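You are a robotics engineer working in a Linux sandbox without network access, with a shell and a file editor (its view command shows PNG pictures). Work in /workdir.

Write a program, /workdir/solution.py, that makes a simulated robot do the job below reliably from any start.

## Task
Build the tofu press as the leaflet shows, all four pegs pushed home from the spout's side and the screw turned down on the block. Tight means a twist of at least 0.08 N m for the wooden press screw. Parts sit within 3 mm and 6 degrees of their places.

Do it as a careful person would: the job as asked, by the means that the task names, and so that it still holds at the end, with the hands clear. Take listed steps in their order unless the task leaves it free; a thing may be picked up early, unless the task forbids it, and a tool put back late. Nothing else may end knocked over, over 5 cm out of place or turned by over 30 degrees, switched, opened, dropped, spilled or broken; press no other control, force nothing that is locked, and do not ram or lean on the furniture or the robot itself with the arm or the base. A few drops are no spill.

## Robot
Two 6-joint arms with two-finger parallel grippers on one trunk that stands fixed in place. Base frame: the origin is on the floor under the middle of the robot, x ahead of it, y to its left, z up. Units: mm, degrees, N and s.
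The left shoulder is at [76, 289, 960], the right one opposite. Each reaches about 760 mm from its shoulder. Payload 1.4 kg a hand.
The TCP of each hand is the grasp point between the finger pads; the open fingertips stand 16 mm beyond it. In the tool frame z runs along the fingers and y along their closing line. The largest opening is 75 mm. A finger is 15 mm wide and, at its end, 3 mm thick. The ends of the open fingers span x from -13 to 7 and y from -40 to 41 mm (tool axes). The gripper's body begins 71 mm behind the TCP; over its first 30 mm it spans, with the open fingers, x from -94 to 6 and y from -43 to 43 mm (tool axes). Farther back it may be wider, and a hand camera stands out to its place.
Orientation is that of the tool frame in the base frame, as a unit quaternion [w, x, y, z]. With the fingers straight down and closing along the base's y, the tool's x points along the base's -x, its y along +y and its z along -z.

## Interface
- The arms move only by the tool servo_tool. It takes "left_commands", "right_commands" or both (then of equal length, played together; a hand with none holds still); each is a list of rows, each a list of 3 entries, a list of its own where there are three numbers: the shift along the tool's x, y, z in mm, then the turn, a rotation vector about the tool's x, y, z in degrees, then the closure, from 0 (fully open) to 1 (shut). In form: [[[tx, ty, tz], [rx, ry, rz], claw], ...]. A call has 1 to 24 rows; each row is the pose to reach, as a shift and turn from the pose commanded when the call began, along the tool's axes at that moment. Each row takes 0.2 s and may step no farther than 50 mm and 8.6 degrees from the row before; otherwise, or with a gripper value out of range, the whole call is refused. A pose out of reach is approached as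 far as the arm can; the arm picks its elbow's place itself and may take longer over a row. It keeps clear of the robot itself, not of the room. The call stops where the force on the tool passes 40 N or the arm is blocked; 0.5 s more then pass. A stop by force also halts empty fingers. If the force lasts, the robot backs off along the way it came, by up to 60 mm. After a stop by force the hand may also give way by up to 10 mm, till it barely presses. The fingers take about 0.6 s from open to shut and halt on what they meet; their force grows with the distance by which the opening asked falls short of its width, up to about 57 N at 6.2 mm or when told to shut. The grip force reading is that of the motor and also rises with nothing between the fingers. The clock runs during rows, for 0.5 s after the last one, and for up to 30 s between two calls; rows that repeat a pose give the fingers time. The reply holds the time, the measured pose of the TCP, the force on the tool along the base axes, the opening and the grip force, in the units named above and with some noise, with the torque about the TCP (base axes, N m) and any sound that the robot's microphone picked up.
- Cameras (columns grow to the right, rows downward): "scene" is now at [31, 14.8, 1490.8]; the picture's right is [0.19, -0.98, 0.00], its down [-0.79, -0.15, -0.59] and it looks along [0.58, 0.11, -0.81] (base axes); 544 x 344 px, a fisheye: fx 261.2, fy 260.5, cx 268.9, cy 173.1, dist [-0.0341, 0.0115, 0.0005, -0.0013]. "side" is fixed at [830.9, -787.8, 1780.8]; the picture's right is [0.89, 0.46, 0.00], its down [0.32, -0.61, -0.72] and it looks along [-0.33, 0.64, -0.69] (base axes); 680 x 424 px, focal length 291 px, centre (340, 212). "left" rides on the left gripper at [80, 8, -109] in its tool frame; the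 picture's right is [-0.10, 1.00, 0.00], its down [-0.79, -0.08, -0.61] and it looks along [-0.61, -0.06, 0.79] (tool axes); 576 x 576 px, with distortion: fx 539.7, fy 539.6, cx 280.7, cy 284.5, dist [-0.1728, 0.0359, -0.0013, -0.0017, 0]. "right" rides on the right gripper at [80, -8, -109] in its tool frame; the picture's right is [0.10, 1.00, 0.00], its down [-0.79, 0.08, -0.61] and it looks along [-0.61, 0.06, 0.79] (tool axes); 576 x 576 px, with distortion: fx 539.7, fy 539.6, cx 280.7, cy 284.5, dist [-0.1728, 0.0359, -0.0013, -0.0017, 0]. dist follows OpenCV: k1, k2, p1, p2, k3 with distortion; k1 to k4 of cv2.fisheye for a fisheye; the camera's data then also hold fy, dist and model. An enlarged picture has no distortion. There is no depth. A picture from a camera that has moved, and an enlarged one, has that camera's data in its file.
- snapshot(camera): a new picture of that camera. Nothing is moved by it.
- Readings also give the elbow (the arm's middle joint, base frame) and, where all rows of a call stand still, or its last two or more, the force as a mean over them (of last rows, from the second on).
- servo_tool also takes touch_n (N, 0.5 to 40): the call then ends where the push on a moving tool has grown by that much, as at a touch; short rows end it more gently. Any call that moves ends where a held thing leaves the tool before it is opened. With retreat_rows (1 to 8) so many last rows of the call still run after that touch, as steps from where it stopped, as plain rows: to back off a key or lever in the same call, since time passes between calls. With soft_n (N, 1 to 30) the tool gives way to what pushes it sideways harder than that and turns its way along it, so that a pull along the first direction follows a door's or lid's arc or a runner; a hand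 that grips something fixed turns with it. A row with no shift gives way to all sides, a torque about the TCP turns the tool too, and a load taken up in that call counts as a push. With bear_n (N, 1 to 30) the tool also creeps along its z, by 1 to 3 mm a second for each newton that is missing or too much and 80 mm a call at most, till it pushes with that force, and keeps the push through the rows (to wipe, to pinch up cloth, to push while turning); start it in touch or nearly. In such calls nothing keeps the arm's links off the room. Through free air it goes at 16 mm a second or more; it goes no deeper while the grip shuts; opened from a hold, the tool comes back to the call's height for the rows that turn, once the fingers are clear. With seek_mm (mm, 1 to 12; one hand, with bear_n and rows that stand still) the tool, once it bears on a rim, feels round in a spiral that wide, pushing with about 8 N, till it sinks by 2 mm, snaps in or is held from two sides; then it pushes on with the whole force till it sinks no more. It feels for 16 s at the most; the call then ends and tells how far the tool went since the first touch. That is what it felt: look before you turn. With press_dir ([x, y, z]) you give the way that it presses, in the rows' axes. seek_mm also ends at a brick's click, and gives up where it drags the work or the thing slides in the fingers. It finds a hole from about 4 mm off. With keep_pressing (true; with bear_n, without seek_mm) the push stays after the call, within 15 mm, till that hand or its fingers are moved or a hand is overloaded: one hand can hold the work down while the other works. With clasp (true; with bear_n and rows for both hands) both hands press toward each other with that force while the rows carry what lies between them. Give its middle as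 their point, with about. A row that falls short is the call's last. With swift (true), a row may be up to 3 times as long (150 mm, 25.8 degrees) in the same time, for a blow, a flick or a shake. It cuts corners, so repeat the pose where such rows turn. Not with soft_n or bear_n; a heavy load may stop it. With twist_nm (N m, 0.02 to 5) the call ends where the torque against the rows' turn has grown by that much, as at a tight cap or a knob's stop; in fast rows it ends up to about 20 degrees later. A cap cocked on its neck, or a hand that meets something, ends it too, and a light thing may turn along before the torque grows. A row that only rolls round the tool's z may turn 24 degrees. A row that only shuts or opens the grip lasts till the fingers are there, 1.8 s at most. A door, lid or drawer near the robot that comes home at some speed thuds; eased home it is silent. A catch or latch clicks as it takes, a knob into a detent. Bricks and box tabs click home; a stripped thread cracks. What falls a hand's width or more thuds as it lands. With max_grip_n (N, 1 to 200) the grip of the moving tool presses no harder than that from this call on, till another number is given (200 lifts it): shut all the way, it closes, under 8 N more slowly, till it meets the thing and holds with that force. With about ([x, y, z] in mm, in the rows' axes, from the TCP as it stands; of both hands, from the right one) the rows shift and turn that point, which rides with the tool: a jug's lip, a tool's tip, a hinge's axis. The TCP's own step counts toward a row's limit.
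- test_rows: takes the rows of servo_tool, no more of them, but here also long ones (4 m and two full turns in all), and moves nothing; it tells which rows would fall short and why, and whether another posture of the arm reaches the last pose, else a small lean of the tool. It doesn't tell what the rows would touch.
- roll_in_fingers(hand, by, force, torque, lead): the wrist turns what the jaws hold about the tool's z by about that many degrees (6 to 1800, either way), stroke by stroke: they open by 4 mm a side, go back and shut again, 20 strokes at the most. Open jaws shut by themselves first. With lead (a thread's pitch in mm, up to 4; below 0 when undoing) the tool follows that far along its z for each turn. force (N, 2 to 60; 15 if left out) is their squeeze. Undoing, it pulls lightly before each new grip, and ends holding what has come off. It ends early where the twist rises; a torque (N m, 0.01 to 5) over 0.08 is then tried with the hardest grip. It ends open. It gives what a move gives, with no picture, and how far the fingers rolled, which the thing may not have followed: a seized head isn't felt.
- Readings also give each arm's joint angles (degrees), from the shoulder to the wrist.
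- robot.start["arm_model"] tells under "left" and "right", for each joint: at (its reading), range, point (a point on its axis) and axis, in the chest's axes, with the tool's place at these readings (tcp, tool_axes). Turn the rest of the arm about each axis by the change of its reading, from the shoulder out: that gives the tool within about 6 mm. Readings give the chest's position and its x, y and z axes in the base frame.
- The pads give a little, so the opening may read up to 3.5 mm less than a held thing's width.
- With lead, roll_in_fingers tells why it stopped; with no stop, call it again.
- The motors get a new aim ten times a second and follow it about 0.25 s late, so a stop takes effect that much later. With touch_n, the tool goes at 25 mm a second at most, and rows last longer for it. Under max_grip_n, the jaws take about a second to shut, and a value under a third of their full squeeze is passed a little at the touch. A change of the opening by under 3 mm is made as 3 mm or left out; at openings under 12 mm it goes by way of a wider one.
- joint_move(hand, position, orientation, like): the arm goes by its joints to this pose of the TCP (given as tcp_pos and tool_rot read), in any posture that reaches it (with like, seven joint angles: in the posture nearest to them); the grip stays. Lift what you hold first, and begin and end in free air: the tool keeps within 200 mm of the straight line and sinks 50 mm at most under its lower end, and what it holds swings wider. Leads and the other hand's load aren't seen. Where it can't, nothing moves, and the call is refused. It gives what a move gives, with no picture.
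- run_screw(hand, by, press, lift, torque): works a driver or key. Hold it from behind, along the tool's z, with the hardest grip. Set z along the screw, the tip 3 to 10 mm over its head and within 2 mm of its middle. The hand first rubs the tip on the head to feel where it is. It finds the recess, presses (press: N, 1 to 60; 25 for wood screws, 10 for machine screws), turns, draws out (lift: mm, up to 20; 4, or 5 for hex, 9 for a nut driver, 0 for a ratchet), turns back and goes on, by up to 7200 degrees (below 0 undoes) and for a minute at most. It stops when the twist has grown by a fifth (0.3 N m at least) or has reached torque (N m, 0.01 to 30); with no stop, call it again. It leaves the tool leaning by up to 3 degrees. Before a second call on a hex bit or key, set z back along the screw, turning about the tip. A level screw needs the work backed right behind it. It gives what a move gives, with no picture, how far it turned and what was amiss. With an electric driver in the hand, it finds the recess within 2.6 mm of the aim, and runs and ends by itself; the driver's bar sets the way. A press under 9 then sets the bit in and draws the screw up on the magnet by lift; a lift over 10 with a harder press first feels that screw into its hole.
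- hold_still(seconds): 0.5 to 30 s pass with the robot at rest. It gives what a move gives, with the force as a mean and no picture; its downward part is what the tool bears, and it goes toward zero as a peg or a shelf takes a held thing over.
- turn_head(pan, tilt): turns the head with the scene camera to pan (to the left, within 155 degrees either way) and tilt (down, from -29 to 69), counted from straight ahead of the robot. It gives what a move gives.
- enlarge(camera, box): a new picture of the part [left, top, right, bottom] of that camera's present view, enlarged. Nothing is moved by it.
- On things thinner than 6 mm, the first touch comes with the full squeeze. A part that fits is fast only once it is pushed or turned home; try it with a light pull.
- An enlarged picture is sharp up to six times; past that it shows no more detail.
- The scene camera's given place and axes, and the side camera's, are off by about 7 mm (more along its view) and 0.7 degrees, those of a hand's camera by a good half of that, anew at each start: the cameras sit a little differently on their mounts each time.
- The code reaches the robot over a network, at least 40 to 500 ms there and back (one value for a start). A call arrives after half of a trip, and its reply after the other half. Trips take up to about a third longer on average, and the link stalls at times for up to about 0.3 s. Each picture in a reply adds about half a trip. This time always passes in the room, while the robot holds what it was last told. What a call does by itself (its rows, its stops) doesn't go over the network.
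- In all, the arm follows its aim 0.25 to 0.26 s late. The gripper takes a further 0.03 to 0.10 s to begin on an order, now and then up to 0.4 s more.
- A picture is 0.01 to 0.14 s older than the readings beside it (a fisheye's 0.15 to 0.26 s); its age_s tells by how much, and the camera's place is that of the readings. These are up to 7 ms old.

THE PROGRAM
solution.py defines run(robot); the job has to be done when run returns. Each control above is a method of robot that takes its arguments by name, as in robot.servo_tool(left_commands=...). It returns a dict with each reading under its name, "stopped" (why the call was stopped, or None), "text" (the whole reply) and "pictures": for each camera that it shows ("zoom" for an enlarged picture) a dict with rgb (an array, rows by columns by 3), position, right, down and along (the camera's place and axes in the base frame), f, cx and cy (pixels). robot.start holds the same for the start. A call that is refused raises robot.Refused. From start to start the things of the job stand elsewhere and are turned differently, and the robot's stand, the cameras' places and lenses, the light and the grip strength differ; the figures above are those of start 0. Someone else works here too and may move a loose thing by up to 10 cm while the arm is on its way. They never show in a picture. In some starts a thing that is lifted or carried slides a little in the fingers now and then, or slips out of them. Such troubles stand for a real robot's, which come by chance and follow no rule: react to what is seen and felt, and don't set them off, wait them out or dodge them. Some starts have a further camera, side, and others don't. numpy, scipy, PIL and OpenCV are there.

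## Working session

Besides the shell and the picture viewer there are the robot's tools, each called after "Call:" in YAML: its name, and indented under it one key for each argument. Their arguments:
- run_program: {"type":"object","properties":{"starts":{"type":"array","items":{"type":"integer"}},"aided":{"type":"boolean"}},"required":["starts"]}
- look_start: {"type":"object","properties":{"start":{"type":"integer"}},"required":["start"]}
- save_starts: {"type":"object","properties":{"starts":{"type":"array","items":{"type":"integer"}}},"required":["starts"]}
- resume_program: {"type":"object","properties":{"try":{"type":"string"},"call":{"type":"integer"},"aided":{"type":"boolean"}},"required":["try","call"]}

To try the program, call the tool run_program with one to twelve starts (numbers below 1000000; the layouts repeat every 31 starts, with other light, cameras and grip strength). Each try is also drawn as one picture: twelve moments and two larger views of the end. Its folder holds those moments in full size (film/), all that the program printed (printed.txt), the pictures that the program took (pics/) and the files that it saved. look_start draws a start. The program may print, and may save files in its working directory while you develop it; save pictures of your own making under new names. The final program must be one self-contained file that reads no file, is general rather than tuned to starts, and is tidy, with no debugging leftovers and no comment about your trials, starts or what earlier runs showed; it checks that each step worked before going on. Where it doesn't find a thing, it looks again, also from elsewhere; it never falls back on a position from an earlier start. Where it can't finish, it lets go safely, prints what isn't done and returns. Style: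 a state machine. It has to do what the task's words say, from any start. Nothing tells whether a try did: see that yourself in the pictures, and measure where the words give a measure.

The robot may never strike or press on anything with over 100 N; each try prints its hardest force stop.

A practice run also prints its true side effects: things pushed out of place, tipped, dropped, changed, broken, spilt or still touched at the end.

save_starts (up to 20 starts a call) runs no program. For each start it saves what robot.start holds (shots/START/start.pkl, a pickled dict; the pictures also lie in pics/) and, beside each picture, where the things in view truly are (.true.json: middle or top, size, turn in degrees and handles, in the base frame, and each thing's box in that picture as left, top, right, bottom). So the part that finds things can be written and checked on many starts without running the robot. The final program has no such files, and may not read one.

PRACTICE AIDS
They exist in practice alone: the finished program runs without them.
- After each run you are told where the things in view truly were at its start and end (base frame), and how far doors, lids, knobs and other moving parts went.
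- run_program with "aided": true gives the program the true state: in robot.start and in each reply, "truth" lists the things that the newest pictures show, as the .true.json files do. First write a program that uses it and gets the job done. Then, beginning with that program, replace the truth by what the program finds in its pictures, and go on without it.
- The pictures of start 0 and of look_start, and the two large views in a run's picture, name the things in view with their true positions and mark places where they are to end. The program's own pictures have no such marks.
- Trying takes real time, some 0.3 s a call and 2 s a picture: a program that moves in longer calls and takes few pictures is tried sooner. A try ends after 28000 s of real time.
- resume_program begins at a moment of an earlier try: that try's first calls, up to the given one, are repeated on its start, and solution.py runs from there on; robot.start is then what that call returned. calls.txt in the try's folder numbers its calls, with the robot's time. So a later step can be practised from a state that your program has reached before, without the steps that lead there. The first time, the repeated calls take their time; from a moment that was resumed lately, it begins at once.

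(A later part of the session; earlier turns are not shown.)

```bash
cd /workdir && cat src/40_arm.py
```

```text
# ---------------------------------------------------------------- the arms

def about(axis, degrees):
    """Rotation matrices about one of the axes, for any array of angles."""
    angle = np.radians(degrees)
    R = np.zeros(np.shape(angle) + (3, 3))
    a, b = (axis + 1) % 3, (axis + 2) % 3
    R[..., axis, axis] = 1
    R[..., a, a] = R[..., b, b] = np.cos(angle)
    R[..., b, a], R[..., a, b] = np.sin(angle), -np.sin(angle)
    return R


def frames(p, R):
    T = np.zeros(np.broadcast_shapes(np.shape(p)[:-1], np.shape(R)[:-2]) + (4, 4))
    T[..., :3, :3], T[..., :3, 3], T[..., 3, 3] = R, p, 1
    return T


class Linkage:
    """Kinematics of one arm, from its first joint; all methods but the Jacobian take arrays of postures or poses."""
    LIMITS = np.array([[-148, 173], [-88, 118], [13.76, 175], [-88, 88], [2, 178], [-118, 118]])
    LINKS, SHOULDER, KINK, TCP = vec(264, 252.24, 74), 20.0, 13.76, vec(44, 0, 166.3)

    def __init__(self, side):
        self.side = side

    def points(self, q):
        """Shoulder, elbow, and both wrist joints."""
        slopes = np.radians(np.cumsum(q[..., 1:4], -1) - vec(0, self.KINK, 0))
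        out, up = (np.cumsum(np.insert(self.LINKS * f(slopes), 0, 0, -1), -1) for f in (np.sin, np.cos))
        out, bearing = out + self.SHOULDER, np.radians(self.side * q[..., :1])
        return np.stack([out * np.cos(bearing), out * np.sin(bearing), up], -1)

    def forward(self, q):
        R = (about(2, self.side * q[..., 0]) @ about(1, q[..., 1:4].sum(-1))
             @ about(0, self.side * (q[..., 4] - 90)) @ about(2, self.side * q[..., 5]))
        return frames(self.points(q)[..., 3, :] + R @ self.TCP, R)

    def solve(self, T):
        """Joint angles for tool poses, and the room (degrees, or mm of reach) that they leave."""
        wrist = T[..., :3, 3] - T[..., :3, :3] @ self.TCP
        bearing = np.degrees(np.arctan2(wrist[..., 1], wrist[..., 0]))
        R = about(2, -bearing) @ T[..., :3, :3]
        roll = -np.degrees(np.arcsin(np.clip(R[..., 1, 2], -1, 1)))
        pitch = (np.degrees(np.arctan2(R[..., 0, 2], R[..., 2, 2])) + 30) % 360 - 30
        R = about(0, -roll) @ about(1, -pitch) @ R
        spin = np.degrees(np.arctan2(R[..., 1, 0], R[..., 0, 0]))
        upper, fore, last = self.LINKS
        out = np.hypot(wrist[..., 0], wrist[..., 1]) - self.SHOULDER - last * np.sin(np.radians(pitch))
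        up = wrist[..., 2] - last * np.cos(np.radians(pitch))
        span = np.hypot(out, up)
        bend = np.arccos(np.clip((span ** 2 - upper ** 2 - fore ** 2) / (2 * upper * fore), -1, 1))
        lift = np.degrees(np.arctan2(out, up) - np.arctan2(fore * np.sin(bend), upper + fore * np.cos(bend)))
        elbow = np.degrees(bend) + self.KINK
        q = np.stack([self.side * bearing, lift, elbow, pitch - lift - elbow, 90 + self.side * roll, self.side * spin], -1)
        return q, np.minimum(upper + fore - span, self.room(q) + 99 * (span > upper + fore))

    def room(self, q):
        return np.minimum(q - self.LIMITS[:, 0], self.LIMITS[:, 1] - q).min(-1)

    def jacobian(self, q, origin):
        """Motion (mm, radians) about an origin for a degree of each joint."""
        plane = about(2, self.side * q[0])
        roll = plane @ about(1, q[1:4].sum())[:, 0]
        axes = np.radians([self.side * EZ, plane[:, 1], plane[:, 1], plane[:, 1], self.side * roll,
                           self.side * self.forward(q)[:3, 2]])
        pivots = np.vstack([0 * EZ, self.points(q)[[0, 1, 2, 3, 3]]])
        return np.vstack([np.cross(axes, origin - pivots).T, axes.T])


class Joints(Node):
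    """The tool's frame on an arm; its six uncertain numbers are what the joints' readings are off by."""

    def __init__(self, belief, linkage, stand):
        super().__init__(belief, "joints", np.eye(4), stand)
        self.linkage, self.q, self.offset = linkage, np.zeros(6), np.zeros(6)

    def twist(self, origin):
        stand = self.parent.world()
        return np.kron(np.eye(2), stand[:3, :3]) @ self.linkage.jacobian(self.q + self.offset, carry(inverse(stand), origin))

    def nudge(self, step):
        self.state = self.offset + step

    @property
    def state(self):
        return self.offset

    @state.setter
    def state(self, offset):
        self.offset, self.pose = offset, self.linkage.forward(self.q + offset)


class Trouble(Exception):
    """Something did not go as planned; the state machine takes stock and goes on from there."""


class Arm:
    """An arm with its hand and camera. Poses are true ones; postures are in terms of the readings."""
    FRICTION = vec(0.38, 0.75, 0.55, 0.38, 0.4, 0.36)
    STIFFNESS = vec(1.4, 1.4, 1.4, 0.175, 0.175, 0.175)
    OFFSETS = vec(0.15, 0.7, 0.35, 2.5, 1.4, 2.5)
    WOBBLE, PLAY = vec(0.7, 0.4, 0.6, 0.08, 0.08, 0.08), 0.11
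    OPEN, TRUNK = 75.0, vec(155, 420, 930)
    BULK = np.array([(85, 0, -115, 35), (-90, 0, -85, 20), (-44, 0, -166, 40)] + [(x, s * 55, -70, 15) for x in (-90, 0) for s in BOTH])

    def __init__(self, world, name, side):
        start, belief = world.robot.start, world.belief
        self.world, self.name, self.side = world, name, side
        self.linkage, self.root = Linkage(side), vec(*start["chest position"]) + vec(60, -300 * side, 0)
        self.stand = Node(belief, "stand", frame(self.root, turn((0, -0.6, 0))))
        self.joints = Joints(belief, self.linkage, self.stand)
        self.hand = Node(belief, name, np.eye(4), self.joints)
        self.mount = inverse(self._tool(start)) @ camera_pose(start["pictures"][name])
        self.eye = Node(belief, name, self.mount.copy(), self.hand)
        self.fingers = [Fixture(shape, self.hand) for shape in FINGERS]
        self.limbs = [Fixture(LIMB, self.stand) for _ in range(2)]
        self.covers = self.fingers + [Fixture(PALM, self.hand), Fixture(CUFF, self.hand)] + self.limbs
        self.stand.loosen([9, 4, 3, 0.35, 0.4, 0.45])
        self.joints.loosen(self.OFFSETS)
        self.hand.loosen(self.WOBBLE)
        self.eye.loosen([4, 2.5, 4.5, 0.3, 0.3, 0.3])
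        self.bias, self.friction = np.zeros(6), self.FRICTION.copy()
        self.claw, self.held, self.load, self.span = 0.0, None, 0.0, 0.0
        self.read(start)
        self.aim = self.q
        self.parking = self.linkage.solve(frame(vec(170, -230 * side, 50), np.diag([-1.0, 1, -1])))[0]

    def _tool(self, reply):
        w, x, y, z = reply[self.name + "_tool_rot"]
        return frame(reply[self.name + "_tcp_pos"], Rotation.from_quat([x, y, z, w]).as_matrix())

    @property
    def q(self):
        return self.joints.q

    @property
    def pose(self):
        return self.hand.world()

    @property
    def parked(self):
        return np.abs(self.q - self.parking).max() < 8

    def read(self, reply):
        self.width = reply[self.name + "_gripper_width"]
        for finger, side in zip(self.fingers, BOTH):
            finger.pose = frame((0, side * self.width / 2, 0))
        self.note(self._tool(reply))

    def note(self, tool):
        """Take in a reading of the tool's pose; a move lets the hand stray anew, mostly by the first joint's play."""
        q = self.linkage.solve(shifted(tool, -self.root))[0]
        step, self.joints.q = np.abs(q - self.q), q
        self.joints.nudge(0)
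        T = self.joints.pose
        swing = np.append(np.radians(np.cross(EZ, T[:3, 3])) @ T[:3, :3], T[2, :3])
        self.hand.fade(np.exp(-0.5 * min(step.max(), 1) - step.max() / 8), np.c_[np.diag(self.WOBBLE), self.PLAY * swing])
        self.joints.loosen(0.015 * np.sqrt(step))
        points = self.linkage.points(self.q)
        for limb, a, b in zip(self.limbs, points, points[1:]):
            along = unit(b - a)
            across = unit(np.cross(EZ, points[2]))
            limb.pose = frame(a, np.c_[np.cross(across, along), across, along])

    def solve(self, T):
        """Postures for true tool poses, and the room that they leave."""
        q, room = self.linkage.solve(inverse(self.stand.pose) @ T @ inverse(self.hand.pose))
        q = q - self.joints.offset
        return q, np.minimum(np.minimum(room, self.linkage.room(q)), self.off_trunk(q))

    def off_trunk(self, q):
        """How far the hand and its camera keep from the robot's trunk."""
        T = self.linkage.forward(q)
        centres = self.BULK[:, :3] @ np.swapaxes(T[..., :3, :3], -1, -2) + T[..., None, :3, 3] + self.root
        excess = np.maximum(np.abs(centres) - self.TRUNK, 0)
        return (np.linalg.norm(excess, axis=-1) - self.BULK[:, 3]).min(-1)

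    def forward(self, q):
        return self.stand.pose @ self.linkage.forward(q + self.joints.offset) @ self.hand.pose

    def give(self, q, force, point):
        """By how much the soft joints yield when a point of the tool exerts a force."""
        rows = self.linkage.jacobian(q, carry(self.linkage.forward(q), point))[:3]
        return np.degrees(force @ rows) / 1000 / self.STIFFNESS

    def spaced(self, start, path, shift, rot):
        """The path with points put in, so that no step is longer than this."""
        out = []
        for q in path:
            poses = self.linkage.forward(np.linspace(start, q, 9))
            moved = np.linalg.norm(np.diff(poses[:, :3, 3], axis=0), axis=1).max()
            spun = np.linalg.norm(turn_of(poses[1:, :3, :3] @ poses[:-1, :3, :3].transpose(0, 2, 1)), axis=1).max()
            count = int(max(8 * moved / shift, 8 * spun / rot, np.abs(q - start).max() / (1.5 * rot)) + 1)
            out += list(np.linspace(start, q, count + 1)[1:])
            start = q
        return out

    def send(self, aims, **options):
        """Play joint aims, with the claw as it is set."""
        aims = self.spaced(self.aim, aims, 46, 8)
        while aims:
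            chunk, aims = aims[:24], aims[24:]
            poses = inverse(self.linkage.forward(self.aim)) @ self.linkage.forward(np.array(chunk))
            rows = [[T[:3, 3].tolist(), turn_of(T).tolist(), self.claw] for T in poses]
            reply = self.world.servo(**{self.name + "_commands": rows}, **options)
            if reply["stopped"] or "out of reach" in reply["text"]:
                self.anchor(reply)
                raise Trouble(f"the {self.name} arm was stopped: {reply['stopped'] or 'out of reach'}")
            self.aim = chunk[-1]

    def anchor(self, reply):
        """After a move that was cut short, aim at where the arm is, so that the aim is known again."""
        self.aim = self.q
        self.read(self.world.robot.joint_move(hand=self.name, position=list(reply[self.name + "_tcp_pos"]),
                                              orientation=list(reply[self.name + "_tool_rot"]),
                                              like=list(reply[self.name + "_joint angles"])))

    def follow(self, path, push=None, free=True, **options):
        """Run through postures, aiming ahead by the joints' friction and by what bears the load.

        A push is a force and the point of the tool that is to exert it; it builds up over the first rows.
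        After a move through free air, what the joints missed by is learnt.
        """
        if not len(path):
            return
        aims, way, last = [], np.zeros(6), self.q
        for k, q in enumerate(path):
            moving = np.abs(q - last) > 0.04
            way, last = np.where(moving, np.sign(q - last), way), np.where(moving, q, last)
            aim = q + self.bias
            if self.held:
                aim = aim + self.give(q, self.load * EZ, carry(self.held.pose, self.held.kind.centre))
            lead = self.friction * way
            if push:
                extra = self.give(q, *push) * min((k + 1) / 2, 1)
                aim, lead = aim + extra, np.where(np.abs(extra) > 0.5, self.friction * np.sign(extra), lead)
            aims.append(aim + lead)
        aims.append(aims[-1] if push else aim)
        self.send(np.clip(aims, self.linkage.LIMITS[:, 0] + vec(1, 1, 5, 1, 1, 1), self.linkage.LIMITS[:, 1] - 1), **options)
        if free:
            missed = np.clip(path[-1] - self.q, -0.8, 0.8)
            self.bias = np.clip(self.bias + 0.35 * missed, -2.5, 2.5)
            self.friction = np.clip(self.friction + 0.08 * missed * way, 0.6 * self.FRICTION, 1.5 * self.FRICTION)

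    def glide(self, poses, pace=8.0, **how):
        """Move the tool along straight lines through poses, by about so many mm a row."""
        stations, last = [], self.pose
        for T in poses:
            shift, rot = gap(last, T)
            count = int(max(length(shift), 1.5 * length(rot)) / pace + 1)
            stations += [between(last, T, (k + 1) / count) for k in range(count)]
            last = T
        path, room = self.solve(np.array(stations))
        if how.get("free", True) and room[len(room) // 2:].min() < -3:
            raise Trouble(f"the {self.name} arm does not reach")
        self.follow(path, **how)

    def settle(self, T, within, tries=4, points=None):
        """Correct until the tool, or some points that ride with it, are this near to a pose."""
        points = vec(0, 0, 10)[None] if points is None else points
        for k in range(tries + 1):
            if (np.abs(carry(T, points) - carry(self.pose, points)) < within).all():
                return True
            if k < tries:
                self.glide([T], 4)
        return False

    def jaws(self, opening, force=200):
        """Set the fingers' opening; at zero they shut on what is between them."""
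        self.claw = float(np.clip(1 - opening / self.OPEN, 0, 1))
        self.send([self.aim], max_grip_n=force)

    def ease(self):
        """Stop pushing: aim at where the arm is."""
        self.send([self.q + self.bias] * 2)
```

```bash
cd /workdir && cat src/50_survey.py src/55_world.py
```

```text
# ---------------------------------------------------------------- finding things on the table

class Survey:
    """The head's pictures, joined into a plan view of the table, in which parts are searched by colour and outline."""
    NEAR, FAR, HALF = 170, 790, 760
    HUES = {"pale": (53, 90), "honey": (52, 68), "brown": (30, 51), "red": (2, 32)}

    def __init__(self, world, tiles):
        self.world = world
        at, down = np.array(tiles[0]["position"], float), np.c_[-EY, -EX, -EZ]
        f = at[2] - world.table.pose[2, 3]
        view = dict(f=f, cx=self.HALF - at[1], cy=self.FAR - at[0])
        size = (2 * self.HALF, self.FAR - self.NEAR)
        total, weights = 0, 0
        for tile in tiles:
            warp = self._lens(view) @ down.T @ camera_pose(tile)[:3, :3] @ np.linalg.inv(self._lens(tile))
            rows, columns = (np.minimum(np.arange(n), np.arange(n)[::-1]) / n for n in tile["rgb"].shape[:2])
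            weight = (np.minimum.outer(rows, columns) * tile["f"] / 500).astype(np.float32) ** 4
            weight = cv2.warpPerspective(weight, warp, size)[..., None]
            total, weights = total + weight * cv2.warpPerspective(tile["rgb"], warp, size), weights + weight
        eye = world.plan_eye
        eye.pose = inverse(camera_pose(tiles[0])) @ frame(at, down)
        self.picture = Picture(dict(view, rgb=total / (weights + 1e-12)), eye)
        self._colours()

    @staticmethod
    def _lens(data):
        return np.array([[data["f"], 0, data["cx"] - 0.5], [0, data["f"], data["cy"] - 0.5], [0, 0, 1]])

    def _colours(self):
        """Maps of how well each spot has each of the kit's tints, judged against the bare table."""
        small = cv2.resize(self.picture.rgb, None, fx=1 / 3, fy=1 / 3, interpolation=cv2.INTER_AREA) + 4
        hue = np.log(small[..., :2] / small[..., 1:])
        middle = (slice(40, -50), slice(60, -60))
        grey = (np.abs(hue[middle]).max(2) < 0.15) & (small[middle][..., 1] > np.median(small[middle][..., 1]))
        hue -= np.median(hue[middle][grey], 0)
        light = small[..., 1] / np.median(small[middle][grey][:, 1])
        bare = (np.linalg.norm(hue, axis=2) < 0.045) & (light > 0.6) & (light < 1.15)
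        _, labels, stats, _ = cv2.connectedComponentsWithStats(cv2.erode(np.uint8(bare), np.ones((3, 3))))
        patches = np.isin(labels, 1 + np.flatnonzero(stats[1:, 4] > 0.15 * stats[1:, 4].max()))
        self.top = cv2.fillConvexPoly(np.zeros(bare.shape, np.uint8), cv2.convexHull(cv2.findNonZero(np.uint8(patches))), 1)
        angle, strength = np.degrees(np.arctan2(hue[..., 1], hue[..., 0])), np.linalg.norm(hue, axis=2)
        wood = np.clip((strength - 0.1) / 0.08, 0, 1) * (0.35 + 0.65 * self.top)
        self.tints = {name: wood * np.clip(1 + np.minimum(angle - lo, hi - angle) / 5, 0, 1)
                      for name, (lo, hi) in self.HUES.items()}
        self.tints["red"] = np.maximum(self.tints["red"], (light < 0.4) * (angle < 45) * (hue[..., 0] > 0.08) * self.top)
        self.tints["green"] = np.clip((hue[..., 1] - hue[..., 0] - 0.04) / 0.05, 0, 1) * (hue[..., 0] < 0.02)

    def ground(self, cells, height=0.0):
        """Points at a height over the table that cells (column, row) of the shrunk maps show."""
        picture, eye = self.picture, self.picture.eye.world()
        rays = np.c_[(3 * cells + 1 - picture.centre) / picture.f, np.ones(len(cells))] @ eye[:3, :3].T
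        return eye[:3, 3] + rays * (self.world.table.pose[2, 3] + height - eye[2, 3]) / rays[:, 2:]

    def front(self):
        """Slope and offset of the table's front edge, as x against y."""
        columns = np.flatnonzero(self.top.any(0))
        columns = columns[len(columns) // 4:-len(columns) // 4]
        edge = self.ground(np.c_[columns, len(self.top) - self.top[::-1, columns].argmax(0)])
        return np.polyfit(edge[:, 1], edge[:, 0], 1)

    def outline(self):
        """The corners of the table's top, as far as it is in view."""
        return self.ground(cv2.convexHull(cv2.findNonZero(self.top))[:, 0])[:, :2].astype(np.float32)

    def _area(self, body):
        mask = np.zeros(self.top.shape, np.uint8)
        for lo, hi in body.shape.hull:
            corners = carry(body.world(), np.array(list(itertools.product(*zip(lo - 1.5, hi + 1.5)))))
            cells = np.round((self.picture.project(corners)[0] - 1) / 3).astype(np.int32)
            cv2.fillConvexPoly(mask, cv2.convexHull(cells), 1)
        return mask

    def _unexplained(self, part):
        """The map of a part's tint, faded where known things account for it."""
        tint = self.tints[part.shape.tint]
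        for body in self.world.known() + [self.world.leaflet] * self.world.base.known:
            if body.shape.tint != "green":
                tint = tint * (1 - self._area(body) * {"paper": 1, "honey": 0.8}.get(body.shape.tint, 0.6))
        return tint.astype(np.float32)

    def _spots(self, part, tint):
        """Where a part's middle may be: on a grid, near its tint and over the table."""
        _, width, size = np.sort(part.shape.hi - part.shape.lo) / 3
        near, around = (cv2.blur(tint * self.top, (int(span),) * 2) for span in (min(width, 60), size))
        cells = np.argwhere((near > 0.22) & (around * size > 0.2 * width))[:, ::-1]
        cells = cells[(cells % (1 if width < 10 else 2) == 0).all(1)]
        return cells[cells[:, 0] > self.top.shape[1] / 2] if part.name == "right tray" else (
            cells[cells[:, 0] < self.top.shape[1] / 2] if part.name == "left tray" else cells)

    def _matches(self, part, tint, R, spots):
        """How well the part, resting in this attitude, fits the picture at each of some spots near each other."""
        T = part.kind.resting(R, spots.mean(0))
        rows = part.shape.outline(carry(inverse(T), self.picture.eye.world()[:3, 3]))
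        rows = rows[::len(rows) // 150 + 1]
        outward = rows[:, 6:9] + rows[:, 9:12]
        seen = ~part.shape.hides(carry(inverse(T), self.picture.eye.world()[:3, 3]), rows[:, :3] + 0.25 * outward)
        rows, outward = rows[seen], outward[seen]
        pixel, depth = self.picture.project(carry(T, rows[:, :3]))
        along, out = (self.picture.project(carry(T, rows[:, :3] + 0.1 * v))[0] - pixel for v in (rows[:, 3:6], outward))
        normal = unit(np.c_[-along[:, 1], along[:, 0]])
        normal *= np.sign((normal * out).sum(1, keepdims=True))
        layer = np.round(np.arctan2(normal[:, 1], normal[:, 0]) * 8 / np.pi).astype(int) % 8
        slides = self.picture.project(spots)[0] - self.picture.project(spots.mean(0))[0]
        cells = np.float32((pixel + slides[:, None] * (depth.max() / depth)[:, None] + 0.5) / 3)
        maps, score = self.picture.oriented(), 0
        for image, step, weight, plane in ((maps, 0, 1.2, layer), (tint, -1, 0.7, 0), (tint, 1.6, -0.35 * rows[:, 12], 0)):
            x, y = np.moveaxis((cells + np.float32(step * normal)).astype(np.int32), -1, 0)
            flat = (plane * tint.shape[0] + np.clip(y, 0, tint.shape[0] - 1)) * tint.shape[1] + np.clip(x, 0, tint.shape[1] - 1)
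            score = score + (image.ravel()[flat] * weight).mean(1)
        return score

    def _guesses(self, part, attitudes, count):
        tint = self._unexplained(part)
        cells, found = self._spots(part, tint), []
        patch = (cells // (70, 110)) @ (1, 100)
        for group in (cells[patch == key] for key in np.unique(patch)):
            for R in attitudes:
                spots = self.ground(group, np.ptp(part.shape.corners @ R[2]) / 2 + 5)
                spots[:, 2] = self.world.level(spots, part)
                scores = self._matches(part, tint, R, spots)
                found += [(scores[k], R, spots[k]) for k in np.argsort(-scores)[:6]]
        found.sort(key=lambda entry: -entry[0])
        guesses = []
        for _, R, spot in found[:300]:
            T = part.kind.resting(R, spot)
            twins = T @ part.kind.turns
            if all(np.abs(carry(other, part.shape.corners) - part.shape.corners @ twins[:, :3, :3].transpose(0, 2, 1)
                          - twins[:, None, :3, 3]).max((1, 2)).min() > 14 for other in guesses) and self.world.overlap(part, T) < 5:
                guesses.append(T)
                if len(guesses) == count:
                    break
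        return guesses

    def worth(self, part, others):
        """How well the picture bears out a part where it is believed to be, from 0 to 1."""
        marks = Marks(self.picture, [part], others)
        if len(marks.point) < 8:
            return 0.0
        offsets, likely = self.picture.edges_near(marks, 4)
        edges = (likely * np.exp(-0.5 * (offsets / 1.3) ** 2)).max(1)
        inside = (marks.pixel - 3 * marks.normal - 1) / 3
        tint = sample(self.tints[part.shape.tint].astype(np.float32), inside[:, :1], inside[:, 1:])[:, 0]
        return float((edges * (0.15 + 0.85 * tint)).sum() / (len(edges) + 4))

    def _settle(self, part, guess, others):
        self.world.lay(part, guess, 4, 5)
        fit = Fit(self.world.belief, self.picture, [part], others)
        fit.refine([5, 3.5, 2.2, 1.5])
        fit.keep()

    def _tried(self, part, attitudes, count):
        belief, others, tried = self.world.belief, self.world.known(), []
        before = belief.save()
        for guess in self._guesses(part, attitudes, count):
            self._settle(part, guess, others)
            tried.append((self.worth(part, others) * (self.world.overlap(part, part.world()) < 4), part.world()))
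            belief.restore(before)
        return tried

    def find(self, part):
        """Look for a part, first as it usually lies and then in any attitude; if it is found, it becomes known."""
        kind = part.kind
        usual = [R for R in kind.attitudes if R[2] @ kind.attitudes[0][2] > 0.9]
        tried = self._tried(part, usual, 4)
        if max([0] + [worth for worth, _ in tried]) < (0.45 if part.shape.tint == "green" else 0.66):
            tried += self._tried(part, kind.attitudes, 10)
        worth, pose = max(tried, key=lambda entry: entry[0], default=(0, None))
        if worth > 0.36:
            self._settle(part, pose, self.world.known())
            part.known = True


# ---------------------------------------------------------------- the robot's picture of the room

class Part(Node):
    """One thing of the kit. It rests on the table, rides in a hand or sits in the press, as its parent tells."""

    def __init__(self, belief, kind, table):
        super().__init__(belief, kind.name, np.eye(4), table, kind.shape)
        self.kind, self.known, self.step, self.twin = kind, False, None, np.eye(4)

    @property
    def middle(self):
        return carry(self.world(), self.kind.centre)

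    @property
    def carried(self):
        return self.parent.name in ("left", "right")

    def shake(self, doubt):
        """Add doubt, with turns about the part's middle, or about the pinch that holds it."""
        self.loosen(doubt, np.zeros(3) if self.carried else carry(self.pose, self.kind.centre))


class World:
    COUNTS = {"long board": 2, "end board": 2, "upright": 2, "peg": 4}

    def __init__(self, robot):
        self.robot, self.belief = robot, Belief()
        self.table = Node(self.belief, "table", frame((0, 0, 740)))
        self.table.loosen([0, 0, 12, 0, 0, 0])
        self.head = Node(self.belief, "head", np.eye(4))
        self.plan_eye = Node(self.belief, "plan", np.eye(4), self.head)
        self.parts = [Part(self.belief, kind, self.table) for kind in KINDS for _ in range(self.COUNTS.get(kind.name, 1))]
        self.trays, self.base = self.parts[:2], self.parts[2]
        self.leaflet = Fixture(leaflet_room(0), self.table)
        self.arms = [Arm(self, "left", -1), Arm(self, "right", 1)]
        self.edge, self.top = vec(0, 0), None
        self.sizes = {name: data["rgb"].shape[1::-1] for name, data in robot.start["pictures"].items()}
        self.lens = {key: robot.start["pictures"]["scene"][key] for key in ("f", "cx", "cy", "dist")}
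        self.rng = np.random.default_rng(0)

    def servo(self, **arguments):
        reply = self.robot.servo_tool(**arguments)
        for arm in self.arms:
            arm.read(reply)
        return reply

    def known(self):
        return [part for part in self.parts if part.known]

    def obstacles(self, part=None):
        return [body for body in self.known() if body is not part and not body.carried] + [self.leaflet]

    def holder(self, step):
        """The part that sits in a step's place, if any."""
        return next((part for part in self.parts if part.step is step), None)

    def seat(self, step, base=None):
        """Where a step's part belongs, given where the parts that take it truly sit."""
        place, hosts = step.place, [(self.holder(other), other, point) for other, point in step.hosts]
        if hosts and all(part for part, _, _ in hosts):
            ideal = np.array([point for _, _, point in hosts])
            real = np.array([carry(part.pose @ inverse(part.twin) @ inverse(other.place), point) for part, other, point in hosts])
            yaw = (heading(real[-1] - real[0]) - heading(ideal[-1] - ideal[0]) + 180) % 360 - 180
            place = shifted(turned(place, yaw * EZ), (real - ideal).mean(0) * (1 - np.abs(step.way)))
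        return (self.base.world() if base is None else base) @ place

    def left(self, part):
        """How far a part that has entered its place is from home."""
        return -(inverse(self.seat(part.step)) @ part.world())[:3, 3] @ part.step.way

    def level(self, spots, part=None):
        """Height of what a thing would rest on at some spots: the table, a tray or the base's plate."""
        heights = np.full(len(spots), self.table.pose[2, 3])
        for body, half, top in [(tray, (165, 132.5), 7) for tray in self.trays] + [(self.base, (85, 155), 26 + FEET)]:
            if body.known and body is not part and part not in self.parts[:3]:
                heights += top * (np.abs(carry(inverse(body.world()), spots)[:, :2]) < half).all(1)
        return heights

    def lay(self, part, pose, shift, rot):
        """Take it that a part rests about here, on whatever lies under its middle."""
        spot = carry(pose, part.kind.centre)
        corners = self.level(carry(pose, part.shape.corners), part)
        spot[2] = self.level(spot[None], part)[0]
        up = np.abs(pose[2, :3]).argmax()
        R = turn(np.degrees(np.cross(pose[:3, up] * np.sign(pose[2, up]), EZ))) @ pose[:3, :3]
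        loose = 1 if np.ptp(corners) < 1 and part.name not in ("peg", "screw") else 8 if np.ptp(corners) < 1 else 25
        pose = part.kind.resting(R, spot)
        part.put(pose, [shift, shift, 0.1 * loose, 0.12 * loose, 0.12 * loose, rot], self.table,
                 carry(inverse(self.table.pose) @ pose, part.kind.centre))

    def overlap(self, part, pose):
        """How deep a part in this pose would reach into the other parts."""
        balls = carry(pose, part.kind.balls[:, :3])[None], part.kind.balls[:, 3]
        return -self.clearance(*balls, [body for body in self.known() if part not in body.chain() and body not in self.trays])[0]

    def clearance(self, centres, radii, bodies, enough=20.0):
        """For each of some sets of balls, its distance from the nearest of the bodies."""
        points = centres.reshape(-1, 3)
        radii = np.broadcast_to(radii, centres.shape[:2]).ravel()
        best = np.full(len(points), enough)
        lo, hi = points.min(0) - radii.max() - enough, points.max(0) + radii.max() + enough
        for body in bodies:
            T = body.world()
            corners = carry(T, body.shape.corners)
            if (corners.min(0) < hi).all() and (corners.max(0) > lo).all():
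                local = carry(inverse(T), points)
                near = np.flatnonzero(np.maximum(body.shape.lo - local, local - body.shape.hi).max(1) < radii + enough)
                best[near] = np.minimum(best[near], body.shape.distance(local[near]) - radii[near])
        return best.reshape(len(centres), -1).min(1)

    def study(self, tiles):
        """Check the known parts against the head's pictures, and search them for the others."""
        survey = Survey(self, tiles)
        for _ in range(2):
            for part in self.parts:
                if part.known and part.parent is self.table and part not in self.trays:
                    part.known = survey.worth(part, [body for body in self.known() if body is not part]) > 0.5 + 0.15 * (part.shape.tint != "red")
                if not part.known:
                    survey.find(part)
                if part is self.base and self.top is None:
                    rear = np.mean([tray.pose[0, 3] for tray in self.trays]) + 178
                    self.leaflet = Fixture(leaflet_room(rear - self.base.pose[0, 3]), self.table, frame(self.base.pose[:3, 3]))
        fit = Fit(self.belief, survey.picture, self.known())
        fit.refine([2.5, 1.5])
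        fit.keep()
        self.edge, self.top = survey.front(), survey.outline()

    def aim_head(self):
        self.robot.turn_head(pan=0, tilt=52)
        self.head.put(camera_pose(self.robot.snapshot(camera="scene")["pictures"]["scene"]), [7, 7, 9, 0.7, 0.7, 0.7])

    def head_picture(self, point, half):
        """A part of the head's view about a point, reaching so many of its pixels to each side."""
        local, lens = carry(inverse(self.head.pose), point), self.lens
        angle = np.arctan2(length(local[:2]), local[2])
        pixel = vec(lens["cx"], lens["cy"]) + lens["f"] * angle * (1 + lens["dist"][0] * angle ** 2) * unit(local[:2])
        x, y = np.clip(pixel, half, vec(*self.sizes["scene"]) - half).astype(int).tolist()
        return self.robot.enlarge(camera="scene", box=[x - half, y - half, x + half, y + half])["pictures"]["zoom"]

    def survey(self):
        self.study([self.head_picture(vec(440, y, self.table.pose[2, 3]), 74) for y in (-480, -160, 160, 480)])

    def picture(self, arm, focus):
        if arm is None:
            return Picture(self.head_picture(focus, 45), self.head)
        data = self.robot.enlarge(camera=arm.name, box=[0, 0, *self.sizes[arm.name]])["pictures"]["zoom"]
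        arm.note(camera_pose(data) @ inverse(arm.mount))
        return Picture(data, arm.eye)

    def _fitted(self, picture, bodies, covers, singles, tries):
        """The best of some fits of the belief to a picture; the belief is left in that fit's state."""
        before, best = self.belief.save(), None
        for attempt in range(tries):
            self.belief.restore(before)
            fit = Fit(self.belief, picture, bodies, covers)
            if attempt > 1:
                fit.jump(self.rng)
            if attempt != 1:
                for group in [[body for body in bodies if body not in singles]] + [[body] for body in singles if body in bodies]:
                    fit.search(group)
            fit.refine([12, 8, 5, 3.5, 2.2, 1.5] if attempt > 1 or fit.spread > 25 else [6, 4, 2.5, 1.5])
            if best is None or fit.merit(singles) > best[0].merit(singles):
                best = fit, self.belief.save()
            if best[0].merit(singles) > 0.58:
                break
        self.belief.restore(best[1])
        return best[0]

    def look(self, arm=None, focus=None, watch=(), fingers=False, tries=3):
        """Take a picture with a hand or the head and learn from it. Watched parts may have shifted a little.

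        Returns, for each body that should show, whether the picture bears it out.
        """
        picture = self.picture(arm, focus)
        covers = [cover for other in self.arms for cover in other.covers if other is not arm or cover in arm.covers[:3]]
        if fingers:
            fit = self._fitted(picture, arm.fingers, [], [], tries)
            if fit.total() > 0.4:
                fit.keep()
        singles = [part for part in self.known() if part in watch or part.carried]
        bodies, before = self.known(), self.belief.save()
        fit = self._fitted(picture, bodies, covers, singles, tries)
        verdict = {body: fit.score[body] > 0.36 for body in fit.count if fit.count[body] >= 10}
        if not all(verdict.values()):
            doubtful = [body for body in verdict if not verdict[body]]
            self.belief.restore(before)
            fit = self._fitted(picture, [body for body in bodies if body not in doubtful], covers + doubtful, singles, 2)
        if fit.total() > 0.42:
            fit.keep()
            return verdict
        self.belief.restore(before)
        return dict.fromkeys(verdict, False)
```

```bash
cd /workdir && cat src/60_plan.py
```

```text
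# ---------------------------------------------------------------- the leaflet's steps

class Step:
    """One part's place in the press, and how it gets there.

    It enters so many mm (depth) before its seat. With a lean (degrees toward x and toward y), one corner goes
    in first, well inside the opening (inset), and is then led to the walls. Hosts are (earlier step, point):
    the place follows where those parts truly are at these points. Gates are depths at which it meets more edges.
    """

    def __init__(self, kind, at, depth, corner=(0, 0), lean=(0, 0), inset=(0, 0), hosts=(), gates=(), way=-EZ):
        self.kind, self.place, self.depth, self.way = KIND[kind], frame(at), depth, way
        self.corner, self.lean, self.inset, self.hosts, self.gates = vec(*corner), vec(*lean), vec(*inset), hosts, gates
        self.signs = list(itertools.product(*[BOTH if angle else (1,) for angle in lean]))
        self.turns = frames(np.zeros(3), about(2, np.arange(0, 360, 20))) if kind == "screw" else self.kind.turns
        self.tip, self.shorts = (vec(70, 0, 0), (0, 12, depth - 22)) if kind == "peg" else (vec(0, 0, 0), (0,))

    def pose(self, left, signs=(1, 1), inset=0.0, lean=0.0):
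        """The part's pose relative to its seat with so many mm left to go, and these shares of inset and lean."""
        toward_x, toward_y = lean * self.lean * signs
        T = turned(np.eye(4), (-toward_y, toward_x, 0), np.append(self.corner * signs, 0))
        return shifted(T, np.append(-inset * self.inset * signs, 0) - left * self.way)

    def hover(self, signs, height=4.0):
        return self.pose(self.depth + height, signs, 1, 1)

    def entry(self, signs):
        """The poses from the hover to where the part is caught in the opening."""
        if not self.lean.any():
            return [self.pose(self.depth - 6)]
        return [self.pose(self.depth - down, signs, inset, lean) for down, inset, lean in
                ((2, 1, 1), (4, -0.8, 1), (5, -0.8, 0.55), (6.5, -0.7, 0.15), (7.5, 0, 0))]


def leaflet():
    steps = [Step("long board", (x, 0, 18), 8, (6, 95), (14, 1.5), (3, 2.5)) for x in (GROOVE_X, -GROOVE_X)]
    sides = steps[:2]
    steps += [Step("end board", (0, y, 26), 60, (70, 6), (0, 12), (0, 3), gates=(30,),
                   hosts=[(side, vec(side.place[0, 3], y, 70)) for side in sides]) for y in (-SLOT_Y, SLOT_Y)]
    steps += [Step(kind, (0, 0, z), 86 - z, (39, 64), (7, 4), (3, 3)) for kind, z in (("grate", 26), ("lid", 42))]
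    steps += [Step("block", (0, 0, 92), 9, hosts=[(steps[-1], vec(0, 0, 96))])]
    posts = [Step("upright", (0, y, 18), 41, (10, 17), (10, 7), (3, 3)) for y in (SOCKET_Y, -SOCKET_Y)]
    steps += posts + [Step("peg", (-40.7, y, 43), 50, gates=(39, 19), way=EX) for y in (-SOCKET_Y, SOCKET_Y)]
    beam = Step("beam", (0, 0, 127), 49, (10.7, 136.7), (10, 0), (-3, 0),
                hosts=[(post, vec(0, post.place[1, 3], 176)) for post in posts])
    steps += [beam] + [Step("peg", (-41, post.place[1, 3], 154), 39, way=EX,
                            hosts=[(post, vec(0, post.place[1, 3], 154))]) for post in posts[::-1]]
    return steps + [Step("screw", (0, 0, 143), 6, hosts=[(beam, vec(0, 0, 149))])]


STEPS = leaflet()
BLOCK_STEP = next(step for step in STEPS if step.kind.name == "block")


# ---------------------------------------------------------------- choosing grips and ways

Move = collections.namedtuple("Move", "cost arm part grip width start end signs short", defaults=[0])
Ends = collections.namedtuple("Ends", "costs routes twins")
DOWN = np.diag([-1.0, 1, -1])


class Planner:
    """Finds an arm and a grip that suit both where a part lies and where it is to go."""
    STANDOFF, LIFT, RAKE, ROOM = 42.0, 24.0, 48.0, 18.0

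    def __init__(self, world):
        self.world = world

    def free(self, poses, balls, bodies, enough=8.0):
        """Distance of balls that ride with each of some poses from the bodies and the table."""
        centres = balls[:, :3] @ poses[:, :3, :3].transpose(0, 2, 1) + poses[:, None, :3, 3]
        above = centres[..., 2] - self.world.table.pose[2, 3]
        before = np.polyval(self.world.edge, centres[..., 1]) - 20 - centres[..., 0]
        table = np.where(before > 0, np.hypot(before, np.maximum(above, 0)), above) - balls[:, 3]
        return np.minimum(table.min(1), self.world.clearance(centres, balls[:, 3], bodies, enough))

    def rate(self, arm, part, rest, routes, local, widths):
        """Drawback, by route, twin and grip, of holding a part at rest and along a route of poses."""
        poses = rest @ local
        stations = [poses, poses @ frame((0, 0, -self.STANDOFF))] + [T @ local for route in routes for T in route]
        stations = np.array(stations)
        q, room = arm.solve(stations)
        tilt = np.degrees(np.arccos(-np.clip(stations[..., 2, 2], -1, 1)))
        costs = 0.2 * np.maximum(18 - room, 0) + 0.04 * np.maximum(tilt - 45, 0) + 0.1 * np.maximum(q[..., 0] - 55, 0)
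        costs[(room < 5) | (tilt > 85) | (q[..., 0] > 88)] = np.inf
        owners = np.repeat(np.arange(len(routes)), [len(route) for route in routes])
        alive = np.isfinite(costs[:2].max(0)) & np.any([np.isfinite(costs[2:][owners == k].max(0)) for k in range(len(routes))], 0)
        bodies = self.world.obstacles(part)
        for index, station in enumerate(stations):
            for width in np.unique(widths):
                chosen = alive & (widths == width) & np.isfinite(costs[index])
                if chosen.any():
                    free = self.free(station[chosen], hand_balls(width + 7 * (index < 2)), bodies)
                    costs[index][chosen] += np.where(free < 0.8, np.inf, 0.5 * np.maximum(5 - free, 0))
            if index < 2:
                alive &= np.isfinite(costs[index])
        costs[:, ~alive] = np.inf
        return np.array([np.vstack([costs[:2], costs[2:][owners == k]]).max(0) for k in range(len(routes))])

    def ends(self, part, rest, routes, turns, wanted=None):
        """For each arm and grip: the least drawback, and the route and twin that have it."""
        grips, widths, _ = part.kind.grips
        costs, choices = np.full((2, len(grips)), np.inf), np.zeros((2, len(grips), 2), int)
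        for k, arm in enumerate(self.world.arms):
            chosen = np.arange(len(grips)) if wanted is None else np.flatnonzero(wanted[k])
            if len(chosen):
                rated = self.rate(arm, part, rest, routes, turns[:, None] @ grips[chosen], widths[chosen])
                flat = rated.reshape(-1, len(chosen))
                costs[k, chosen], choices[k, chosen] = flat.min(0), np.transpose(np.unravel_index(flat.argmin(0), rated.shape[:2]))
        return Ends(costs, choices[..., 0], turns[choices[..., 1]])

    def resting(self, part, pose, wanted=None):
        return self.ends(part, pose, [[shifted(pose, self.LIFT * EZ)]], part.kind.turns, wanted)

    def seated(self, part, step, seat, wanted=None, short=0):
        routes = [[seat @ step.hover(signs, 14), seat @ step.entry(signs)[0]] for signs in step.signs]
        return self.ends(part, seat @ step.pose(short), routes, step.turns, wanted)

    def _best(self, part, first, last, end=np.eye(4), signs=(None,)):
        grips, widths, drawbacks = part.kind.grips
        total = first.costs + last.costs + drawbacks
        k, g = np.unravel_index(total.argmin(), total.shape)
        if np.isinf(total[k, g]):
            return None
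        return Move(total[k, g], self.world.arms[k], part, grips[g], widths[g], first.twins[k, g],
                    end @ last.twins[k, g], signs[last.routes[k, g]])

    def direct(self, part, step, seat, first):
        """A move straight into a seat, if there is one. A peg may be left short of it, to be pushed home."""
        moves = {short: self._best(part, first, self.seated(part, step, seat, np.isfinite(first.costs), short), signs=step.signs)
                 for short in step.shorts}
        moves = [move._replace(cost=move.cost + 0.12 * short, short=short) for short, move in moves.items() if move]
        return min(moves, key=lambda move: move.cost, default=None)

    def poke(self, peg):
        """The arm, and the tool's pose in the frame of a peg's seat, whose shut fingertips push the peg home."""
        seat, bodies, options = self.world.seat(peg.step), self.world.obstacles(peg), []
        angles = np.array(list(itertools.product(range(-45, 46, 15), (-24, -12, 0, 12, 24), (50, 60, 70, 80))))
        R = about(0, angles[:, 0]) @ about(2, angles[:, 1]) @ about(1, -angles[:, 2]) @ DOWN
        local = frames(-R @ vec(-4, 0, 16), R)
        stations = np.array([seat @ frame((-back, 0, 0)) @ local for back in (0, 30, 55)])
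        free = np.min([self.free(poses, hand_balls(0), bodies) for poses in stations], 0)
        for arm in self.world.arms:
            room = arm.solve(stations)[1].min(0)
            costs = 0.2 * np.maximum(22 - room, 0) + np.maximum(6 - free, 0) + np.abs(angles - (0, 0, 72)) @ (0.01, 0.05, 0.08)
            options += [(cost, arm, pose) for cost, pose, ok in zip(costs, local, (room > 4) & (free > 1)) if ok]
        if not options:
            raise Trouble("the peg is out of reach")
        return min(options, key=lambda option: option[0])[1:]

    def spots(self, part, R, lane, margin):
        """Some free places at which a part could be laid in this attitude, the handiest first."""
        world, kind = self.world, part.kind
        spots = np.array([(x, y, 0.0) for x in range(260, 640, 12) for y in range(-700, 701, 12)])
        reach = np.abs((kind.shape.corners - kind.centre) @ R.T).max(0)[:2] + margin
        grid = np.array([(x, y, 0) for x in np.linspace(-reach[0], reach[0], int(reach[0] / 5))
                         for y in np.linspace(-reach[1], reach[1], int(reach[1] / 5))])
        grid = grid[kind.shape.distance((grid + 3 * EZ - np.ptp(kind.shape.corners @ R[2]) / 2 * EZ) @ R + kind.centre) < margin + 2]
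        spots = spots[[cv2.pointPolygonTest(world.top, (x, y), True) > reach.max() for x, y, _ in spots]]
        spots = spots[(spots[:, 1] + reach[1] < lane[0]) | (spots[:, 1] - reach[1] > lane[1]) | (spots[:, 0] - reach[0] > lane[2])]
        ranges = np.min([np.linalg.norm(spots[:, :2] - arm.root[:2], axis=1) for arm in world.arms], 0)
        noise = world.rng.uniform(0, 160, len(spots))
        spots = spots[np.argsort(np.abs(ranges - 360) + 0.3 * np.linalg.norm((spots - part.middle)[:, :2], axis=1) + noise)]
        spots[:, 2] = world.level(spots)
        spots = spots[np.ptp(world.level((spots[:, None] + grid).reshape(-1, 3)).reshape(len(spots), -1), axis=1) < 1]
        for height in (2.5, 12):
            if len(spots):
                spots = spots[world.clearance(spots[:, None] + grid + height * EZ, np.zeros(1), world.obstacles(part), 3) > 2]
        return spots[np.unique(np.int32(np.linspace(0, 1, 16) ** 2 * (len(spots) - 1)))] if len(spots) else spots

    def stopover(self, part, onward, lane, first):
        """A move to a free place from which one of the onward grips can take the part."""
        wanted, found = np.isfinite(first.costs) | np.isfinite(onward), []
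        attitudes = [R for R in part.kind.attitudes if part.kind.steady(R)]
        attitudes = attitudes[::len(attitudes) // 24 + 1]
        for margin in (15, 7):
            for spots in itertools.zip_longest(*[self.spots(part, R, lane, margin) for R in attitudes]):
                for pose in [part.kind.resting(R, spot) for R, spot in zip(attitudes, spots) if spot is not None]:
                    there = self.resting(part, pose, wanted)
                    move = self._best(part, first, there, pose)
                    later = (there.costs + onward + part.kind.grips[2]).min()
                    if move and np.isfinite(later):
                        found.append(move._replace(cost=move.cost + later))
                if len(found) > 5:
                    break
            if found:
                return min(found, key=lambda move: move.cost)
        return None

    def rests(self, part):
        """The part as it lies; and a standing board rocked toward the robot, as the fingers will rock it."""
        T = part.world()
        if part.name not in ("long board", "end board") or T[2, 2] < 0.9 or part.parent is not self.world.table:
            return [T]
        axis = T[:3, 1] if part.name == "long board" else T[:3, 0]
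        return [T, turned(T, -9 * axis * np.sign(axis[1]), T[:3, 3] + 7 * EZ)]

    def toward(self, part, step, berth=None):
        """The next move that brings a part nearer to its place, and the step that this move completes."""
        seat = self.world.seat(step, berth)
        for rest in self.rests(part):
            first = self.resting(part, rest)
            if np.isfinite(first.costs).any():
                move = self.direct(part, step, seat, first) if berth is None else None
                if move is None:
                    onward = self.seated(part, step, seat, None, step.shorts[-1]).costs
                    move, step = self.stopover(part, onward, self.lane(berth), first), None
                return move and move._replace(start=inverse(part.world()) @ rest @ move.start), step
        return None, None

    def lane(self, berth=None):
        """What is to stay free for the base: from y to y, and up to which x."""
        x, y = np.array([T[:2, 3] for T in (self.world.base.world(), berth) if T is not None]).T
        return y.min() - 172, y.max() + 172, x.max() + 100

    def berth(self):
        """Where the base is to stand so that an arm reaches all of the press; None if it stands well."""
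        world, now = self.world, self.world.base.world()

        def stretch(T):
            return min(length((T[:3, 3] - arm.root)[:2]) for arm in world.arms)

        poses = []
        for y in now[1, 3] + np.arange(-60, 61, 5):
            yaw = np.mean([heading(tray.world()[:3, 0]) for tray in world.trays])
            poses.append(frame((max(np.polyval(world.edge, y) + 100, 462), y, now[2, 3]), turn(yaw * EZ)))
        balls = world.base.kind.balls
        free = world.clearance(np.array([carry(T, balls[:, :3]) for T in poses]), balls[:, 3], world.trays)
        costs = [5 * max(14 - room, 0) + 0.3 * abs(T[1, 3] - now[1, 3]) + max(stretch(T) - 470, 0) for T, room in zip(poses, free)]
        best = poses[np.argmin(costs)]
        good = abs(now[0, 3] - best[0, 3]) < 16 and stretch(now) < max(stretch(best), 470) + 18 and abs(gap(now, best)[1][2]) < 12
        return None if good else best

    def blockers(self, berth):
        """Loose parts in the way of the base and of the hand that draws it, the nearest to the robot first."""
        world = self.world
        sweep = Shape("honey", add=[box((-170, 85), 155, (0, 60))])
        ghosts = [Fixture(sweep, world.table, inverse(world.table.pose) @ between(world.base.world(), berth, share))
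                  for share in np.linspace(0, 1.08, 6)]
        loose = [part for part in world.known() if part.parent is world.table and part not in world.parts[:3]]
        return sorted((part for part in loose if world.clearance(carry(part.world(), part.kind.balls[:, :3])[None],
                                                                 part.kind.balls[:, 3], ghosts)[0] < 8),
                      key=lambda part: part.middle[0])

    def haul(self, berth):
        base = self.world.base
        route = [between(base.world(), berth, share) for share in (0.5, 1)]
        first = self.ends(base, base.world(), [route + [berth @ frame((-35, 0, 0))]], base.kind.turns)
        return self._best(base, first, first, berth)

    def hook(self, part):
        """The arm and the tool's pose with which to rake a part nearer, and by how much."""
        world, T, best = self.world, part.world(), (0, None)
        if len(self.rests(part)) > 1 or np.isfinite(self.resting(part, T).costs).any():
            return None
        for arm, axis, tilt in itertools.product(world.arms, [a for a in range(3) if abs(T[2, a]) < 0.5], (25, 35, 45, 55)):
            toward = unit((arm.root - part.middle) * (1, 1, 0))
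            inward = unit(T[:3, axis] * (1, 1, 0)) * np.sign(T[:3, axis] @ toward)
            offsets = carry(T, part.shape.corners) - part.middle
            edge = part.middle + inward * (offsets @ inward).min() + offsets[:, 2].max() * EZ
            R = turn(heading(-inward) * EZ) @ turn(-tilt * EY) @ DOWN
            pose = frame(edge - 5 * inward - R @ vec(7, 0, 16 - 11 / np.cos(np.radians(tilt))), R)
            ghost = np.array([carry(shifted(T, d * inward), part.kind.balls[:, :3]) for d in range(10, 111, 10)])
            others = [body for body in world.obstacles(part) if body not in world.trays]
            inland = (ghost[..., 0] - np.polyval(world.edge, ghost[..., 1])).min(1) > 40
            pull = 10 * np.argmin(np.append(inland & (world.clearance(ghost, part.kind.balls[:, 3], others) > 9), False))
            room = arm.solve(np.array([pose, shifted(pose, 40 * EZ), shifted(pose, pull * inward)]))[1].min()
            free = self.free(pose[None], hand_balls(self.RAKE), world.obstacles(part))[0]
            worth = (inward @ toward) * pull * (room > 8) * (free > -2) * (1 - tilt / 200 + min(free, 5) / 20)
            if worth > max(best[0], 15):
                best = worth, (arm, part, pose, (pull + 6) * inward)
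        return best[1]

    def stroke(self, screw):
        """The grip from which the screw can be turned the farthest; the move's end is that turn in degrees."""
        grips, widths, drawbacks = screw.kind.grips
        sweeps, T, moves = np.arange(0, 201, 10), screw.world(), []
        for arm in self.world.arms:
            routes = [[turned(T, -sweep * EZ)] for sweep in sweeps]
            costs = np.maximum.accumulate(self.rate(arm, screw, T, routes, screw.kind.turns[:, None] @ grips, widths))
            costs += drawbacks - sweeps[:, None, None] / 12 + 2 * arm.parked
            s, t, g = np.unravel_index(costs.argmin(), costs.shape)
            moves.append(Move(costs[s, t, g], arm, screw, grips[g], widths[g], screw.kind.turns[t], sweeps[s], None))
        move = min(moves, key=lambda move: move.cost)
        if np.isinf(move.cost) or move.end < 20:
            raise Trouble("the screw is out of reach")
        return move

    def opening(self, move, pose, slack=0.0):
        """The opening that leaves the fingers the most room at a tool pose; behind their tips they may do with less."""
        world, gaps = self.world, np.arange(3.0, 10.1)
        stations = np.array([pose @ frame((0, 0, -back)) for back in (0, 8, 16, 25)])
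        bodies = world.obstacles(move.part) + [Fixture(move.part.shape, world.table, inverse(world.table.pose) @ pose @ inverse(move.grip))]
        hands = [hand_balls(move.width + 2 * g) for g in gaps]
        free = [self.free(stations, balls - np.outer(balls[:, 2] < 8, (0, 0, 0, slack)), bodies, 12).min() for balls in hands]
        return min(move.width + 2 * gaps[np.argmax(free + 0.15 * gaps)], Arm.OPEN)

    @staticmethod
    def brink(move):
        """How far back from its grip the tool is when the fingertips are just short of the part."""
        backs = np.arange(0, Planner.STANDOFF)
        tips = [vec(x, 0, 16 - back) for back in backs for x in (-5, 7)]
        return backs[np.flatnonzero(move.part.shape.distance(carry(move.grip, np.array(tips))) < 4).max() // 2] + 1

    def _raised(self, arm, q, height):
        """The posture with the tool higher, and drawn in as far as the arm needs."""
        T = shifted(arm.forward(q), height * EZ)
        inward = unit((arm.root - T[:3, 3]) * (1, 1, 0))
        postures, room = arm.solve(np.array([shifted(T, inward * d) for d in range(0, 200, 8)]))
        return postures[np.argmax(room > 4)] if height and room.max() > 4 else q

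    def way(self, arm, goal, opening):
        """Postures (raised, raised over the goal, the goal) through which the arm gets there without touching anything."""
        first, later = (hand_balls(round(width)) for width in (arm.width, arm.width if arm.held else opening))
        if arm.held:
            first = later = np.vstack([first, np.c_[carry(arm.held.pose, arm.held.kind.balls[:, :3]), arm.held.kind.balls[:, 3]]])
        bodies, heights = self.world.obstacles(arm.held), (0, 20, 45, 75, 110, 160, 220)

        def free(start, end, balls):
            return self.free(arm.forward(np.array([start] + arm.spaced(start, [end], 18, 7))), balls, bodies, self.ROOM + 2)

        ups, costs = [[self._raised(arm, q, h) for h in heights] for q in (arm.q, goal)], []
        for q, raised, balls in zip((arm.q, goal), ups, (first, later)):
            rooms = [free(q, up, balls) for up in raised]
            costs.append([h + 60 * max(min(room[0], self.ROOM) - 2.5 - room.min(), 0) for h, room in zip(heights, rooms)])
        best = np.inf, None
        for i, j in sorted(itertools.product(range(len(heights)), repeat=2), key=lambda pair: costs[0][pair[0]] + costs[1][pair[1]]):
            if costs[0][i] + costs[1][j] >= best[0]:
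                break
            room = free(ups[0][i], ups[1][j], first if later is first else np.vstack([first, later])).min()
            cost = costs[0][i] + costs[1][j] + 30 * max(self.ROOM - room, 0)
            if cost < best[0]:
                best = cost, (ups[0][i], ups[1][j], goal)
        return best[1]
```

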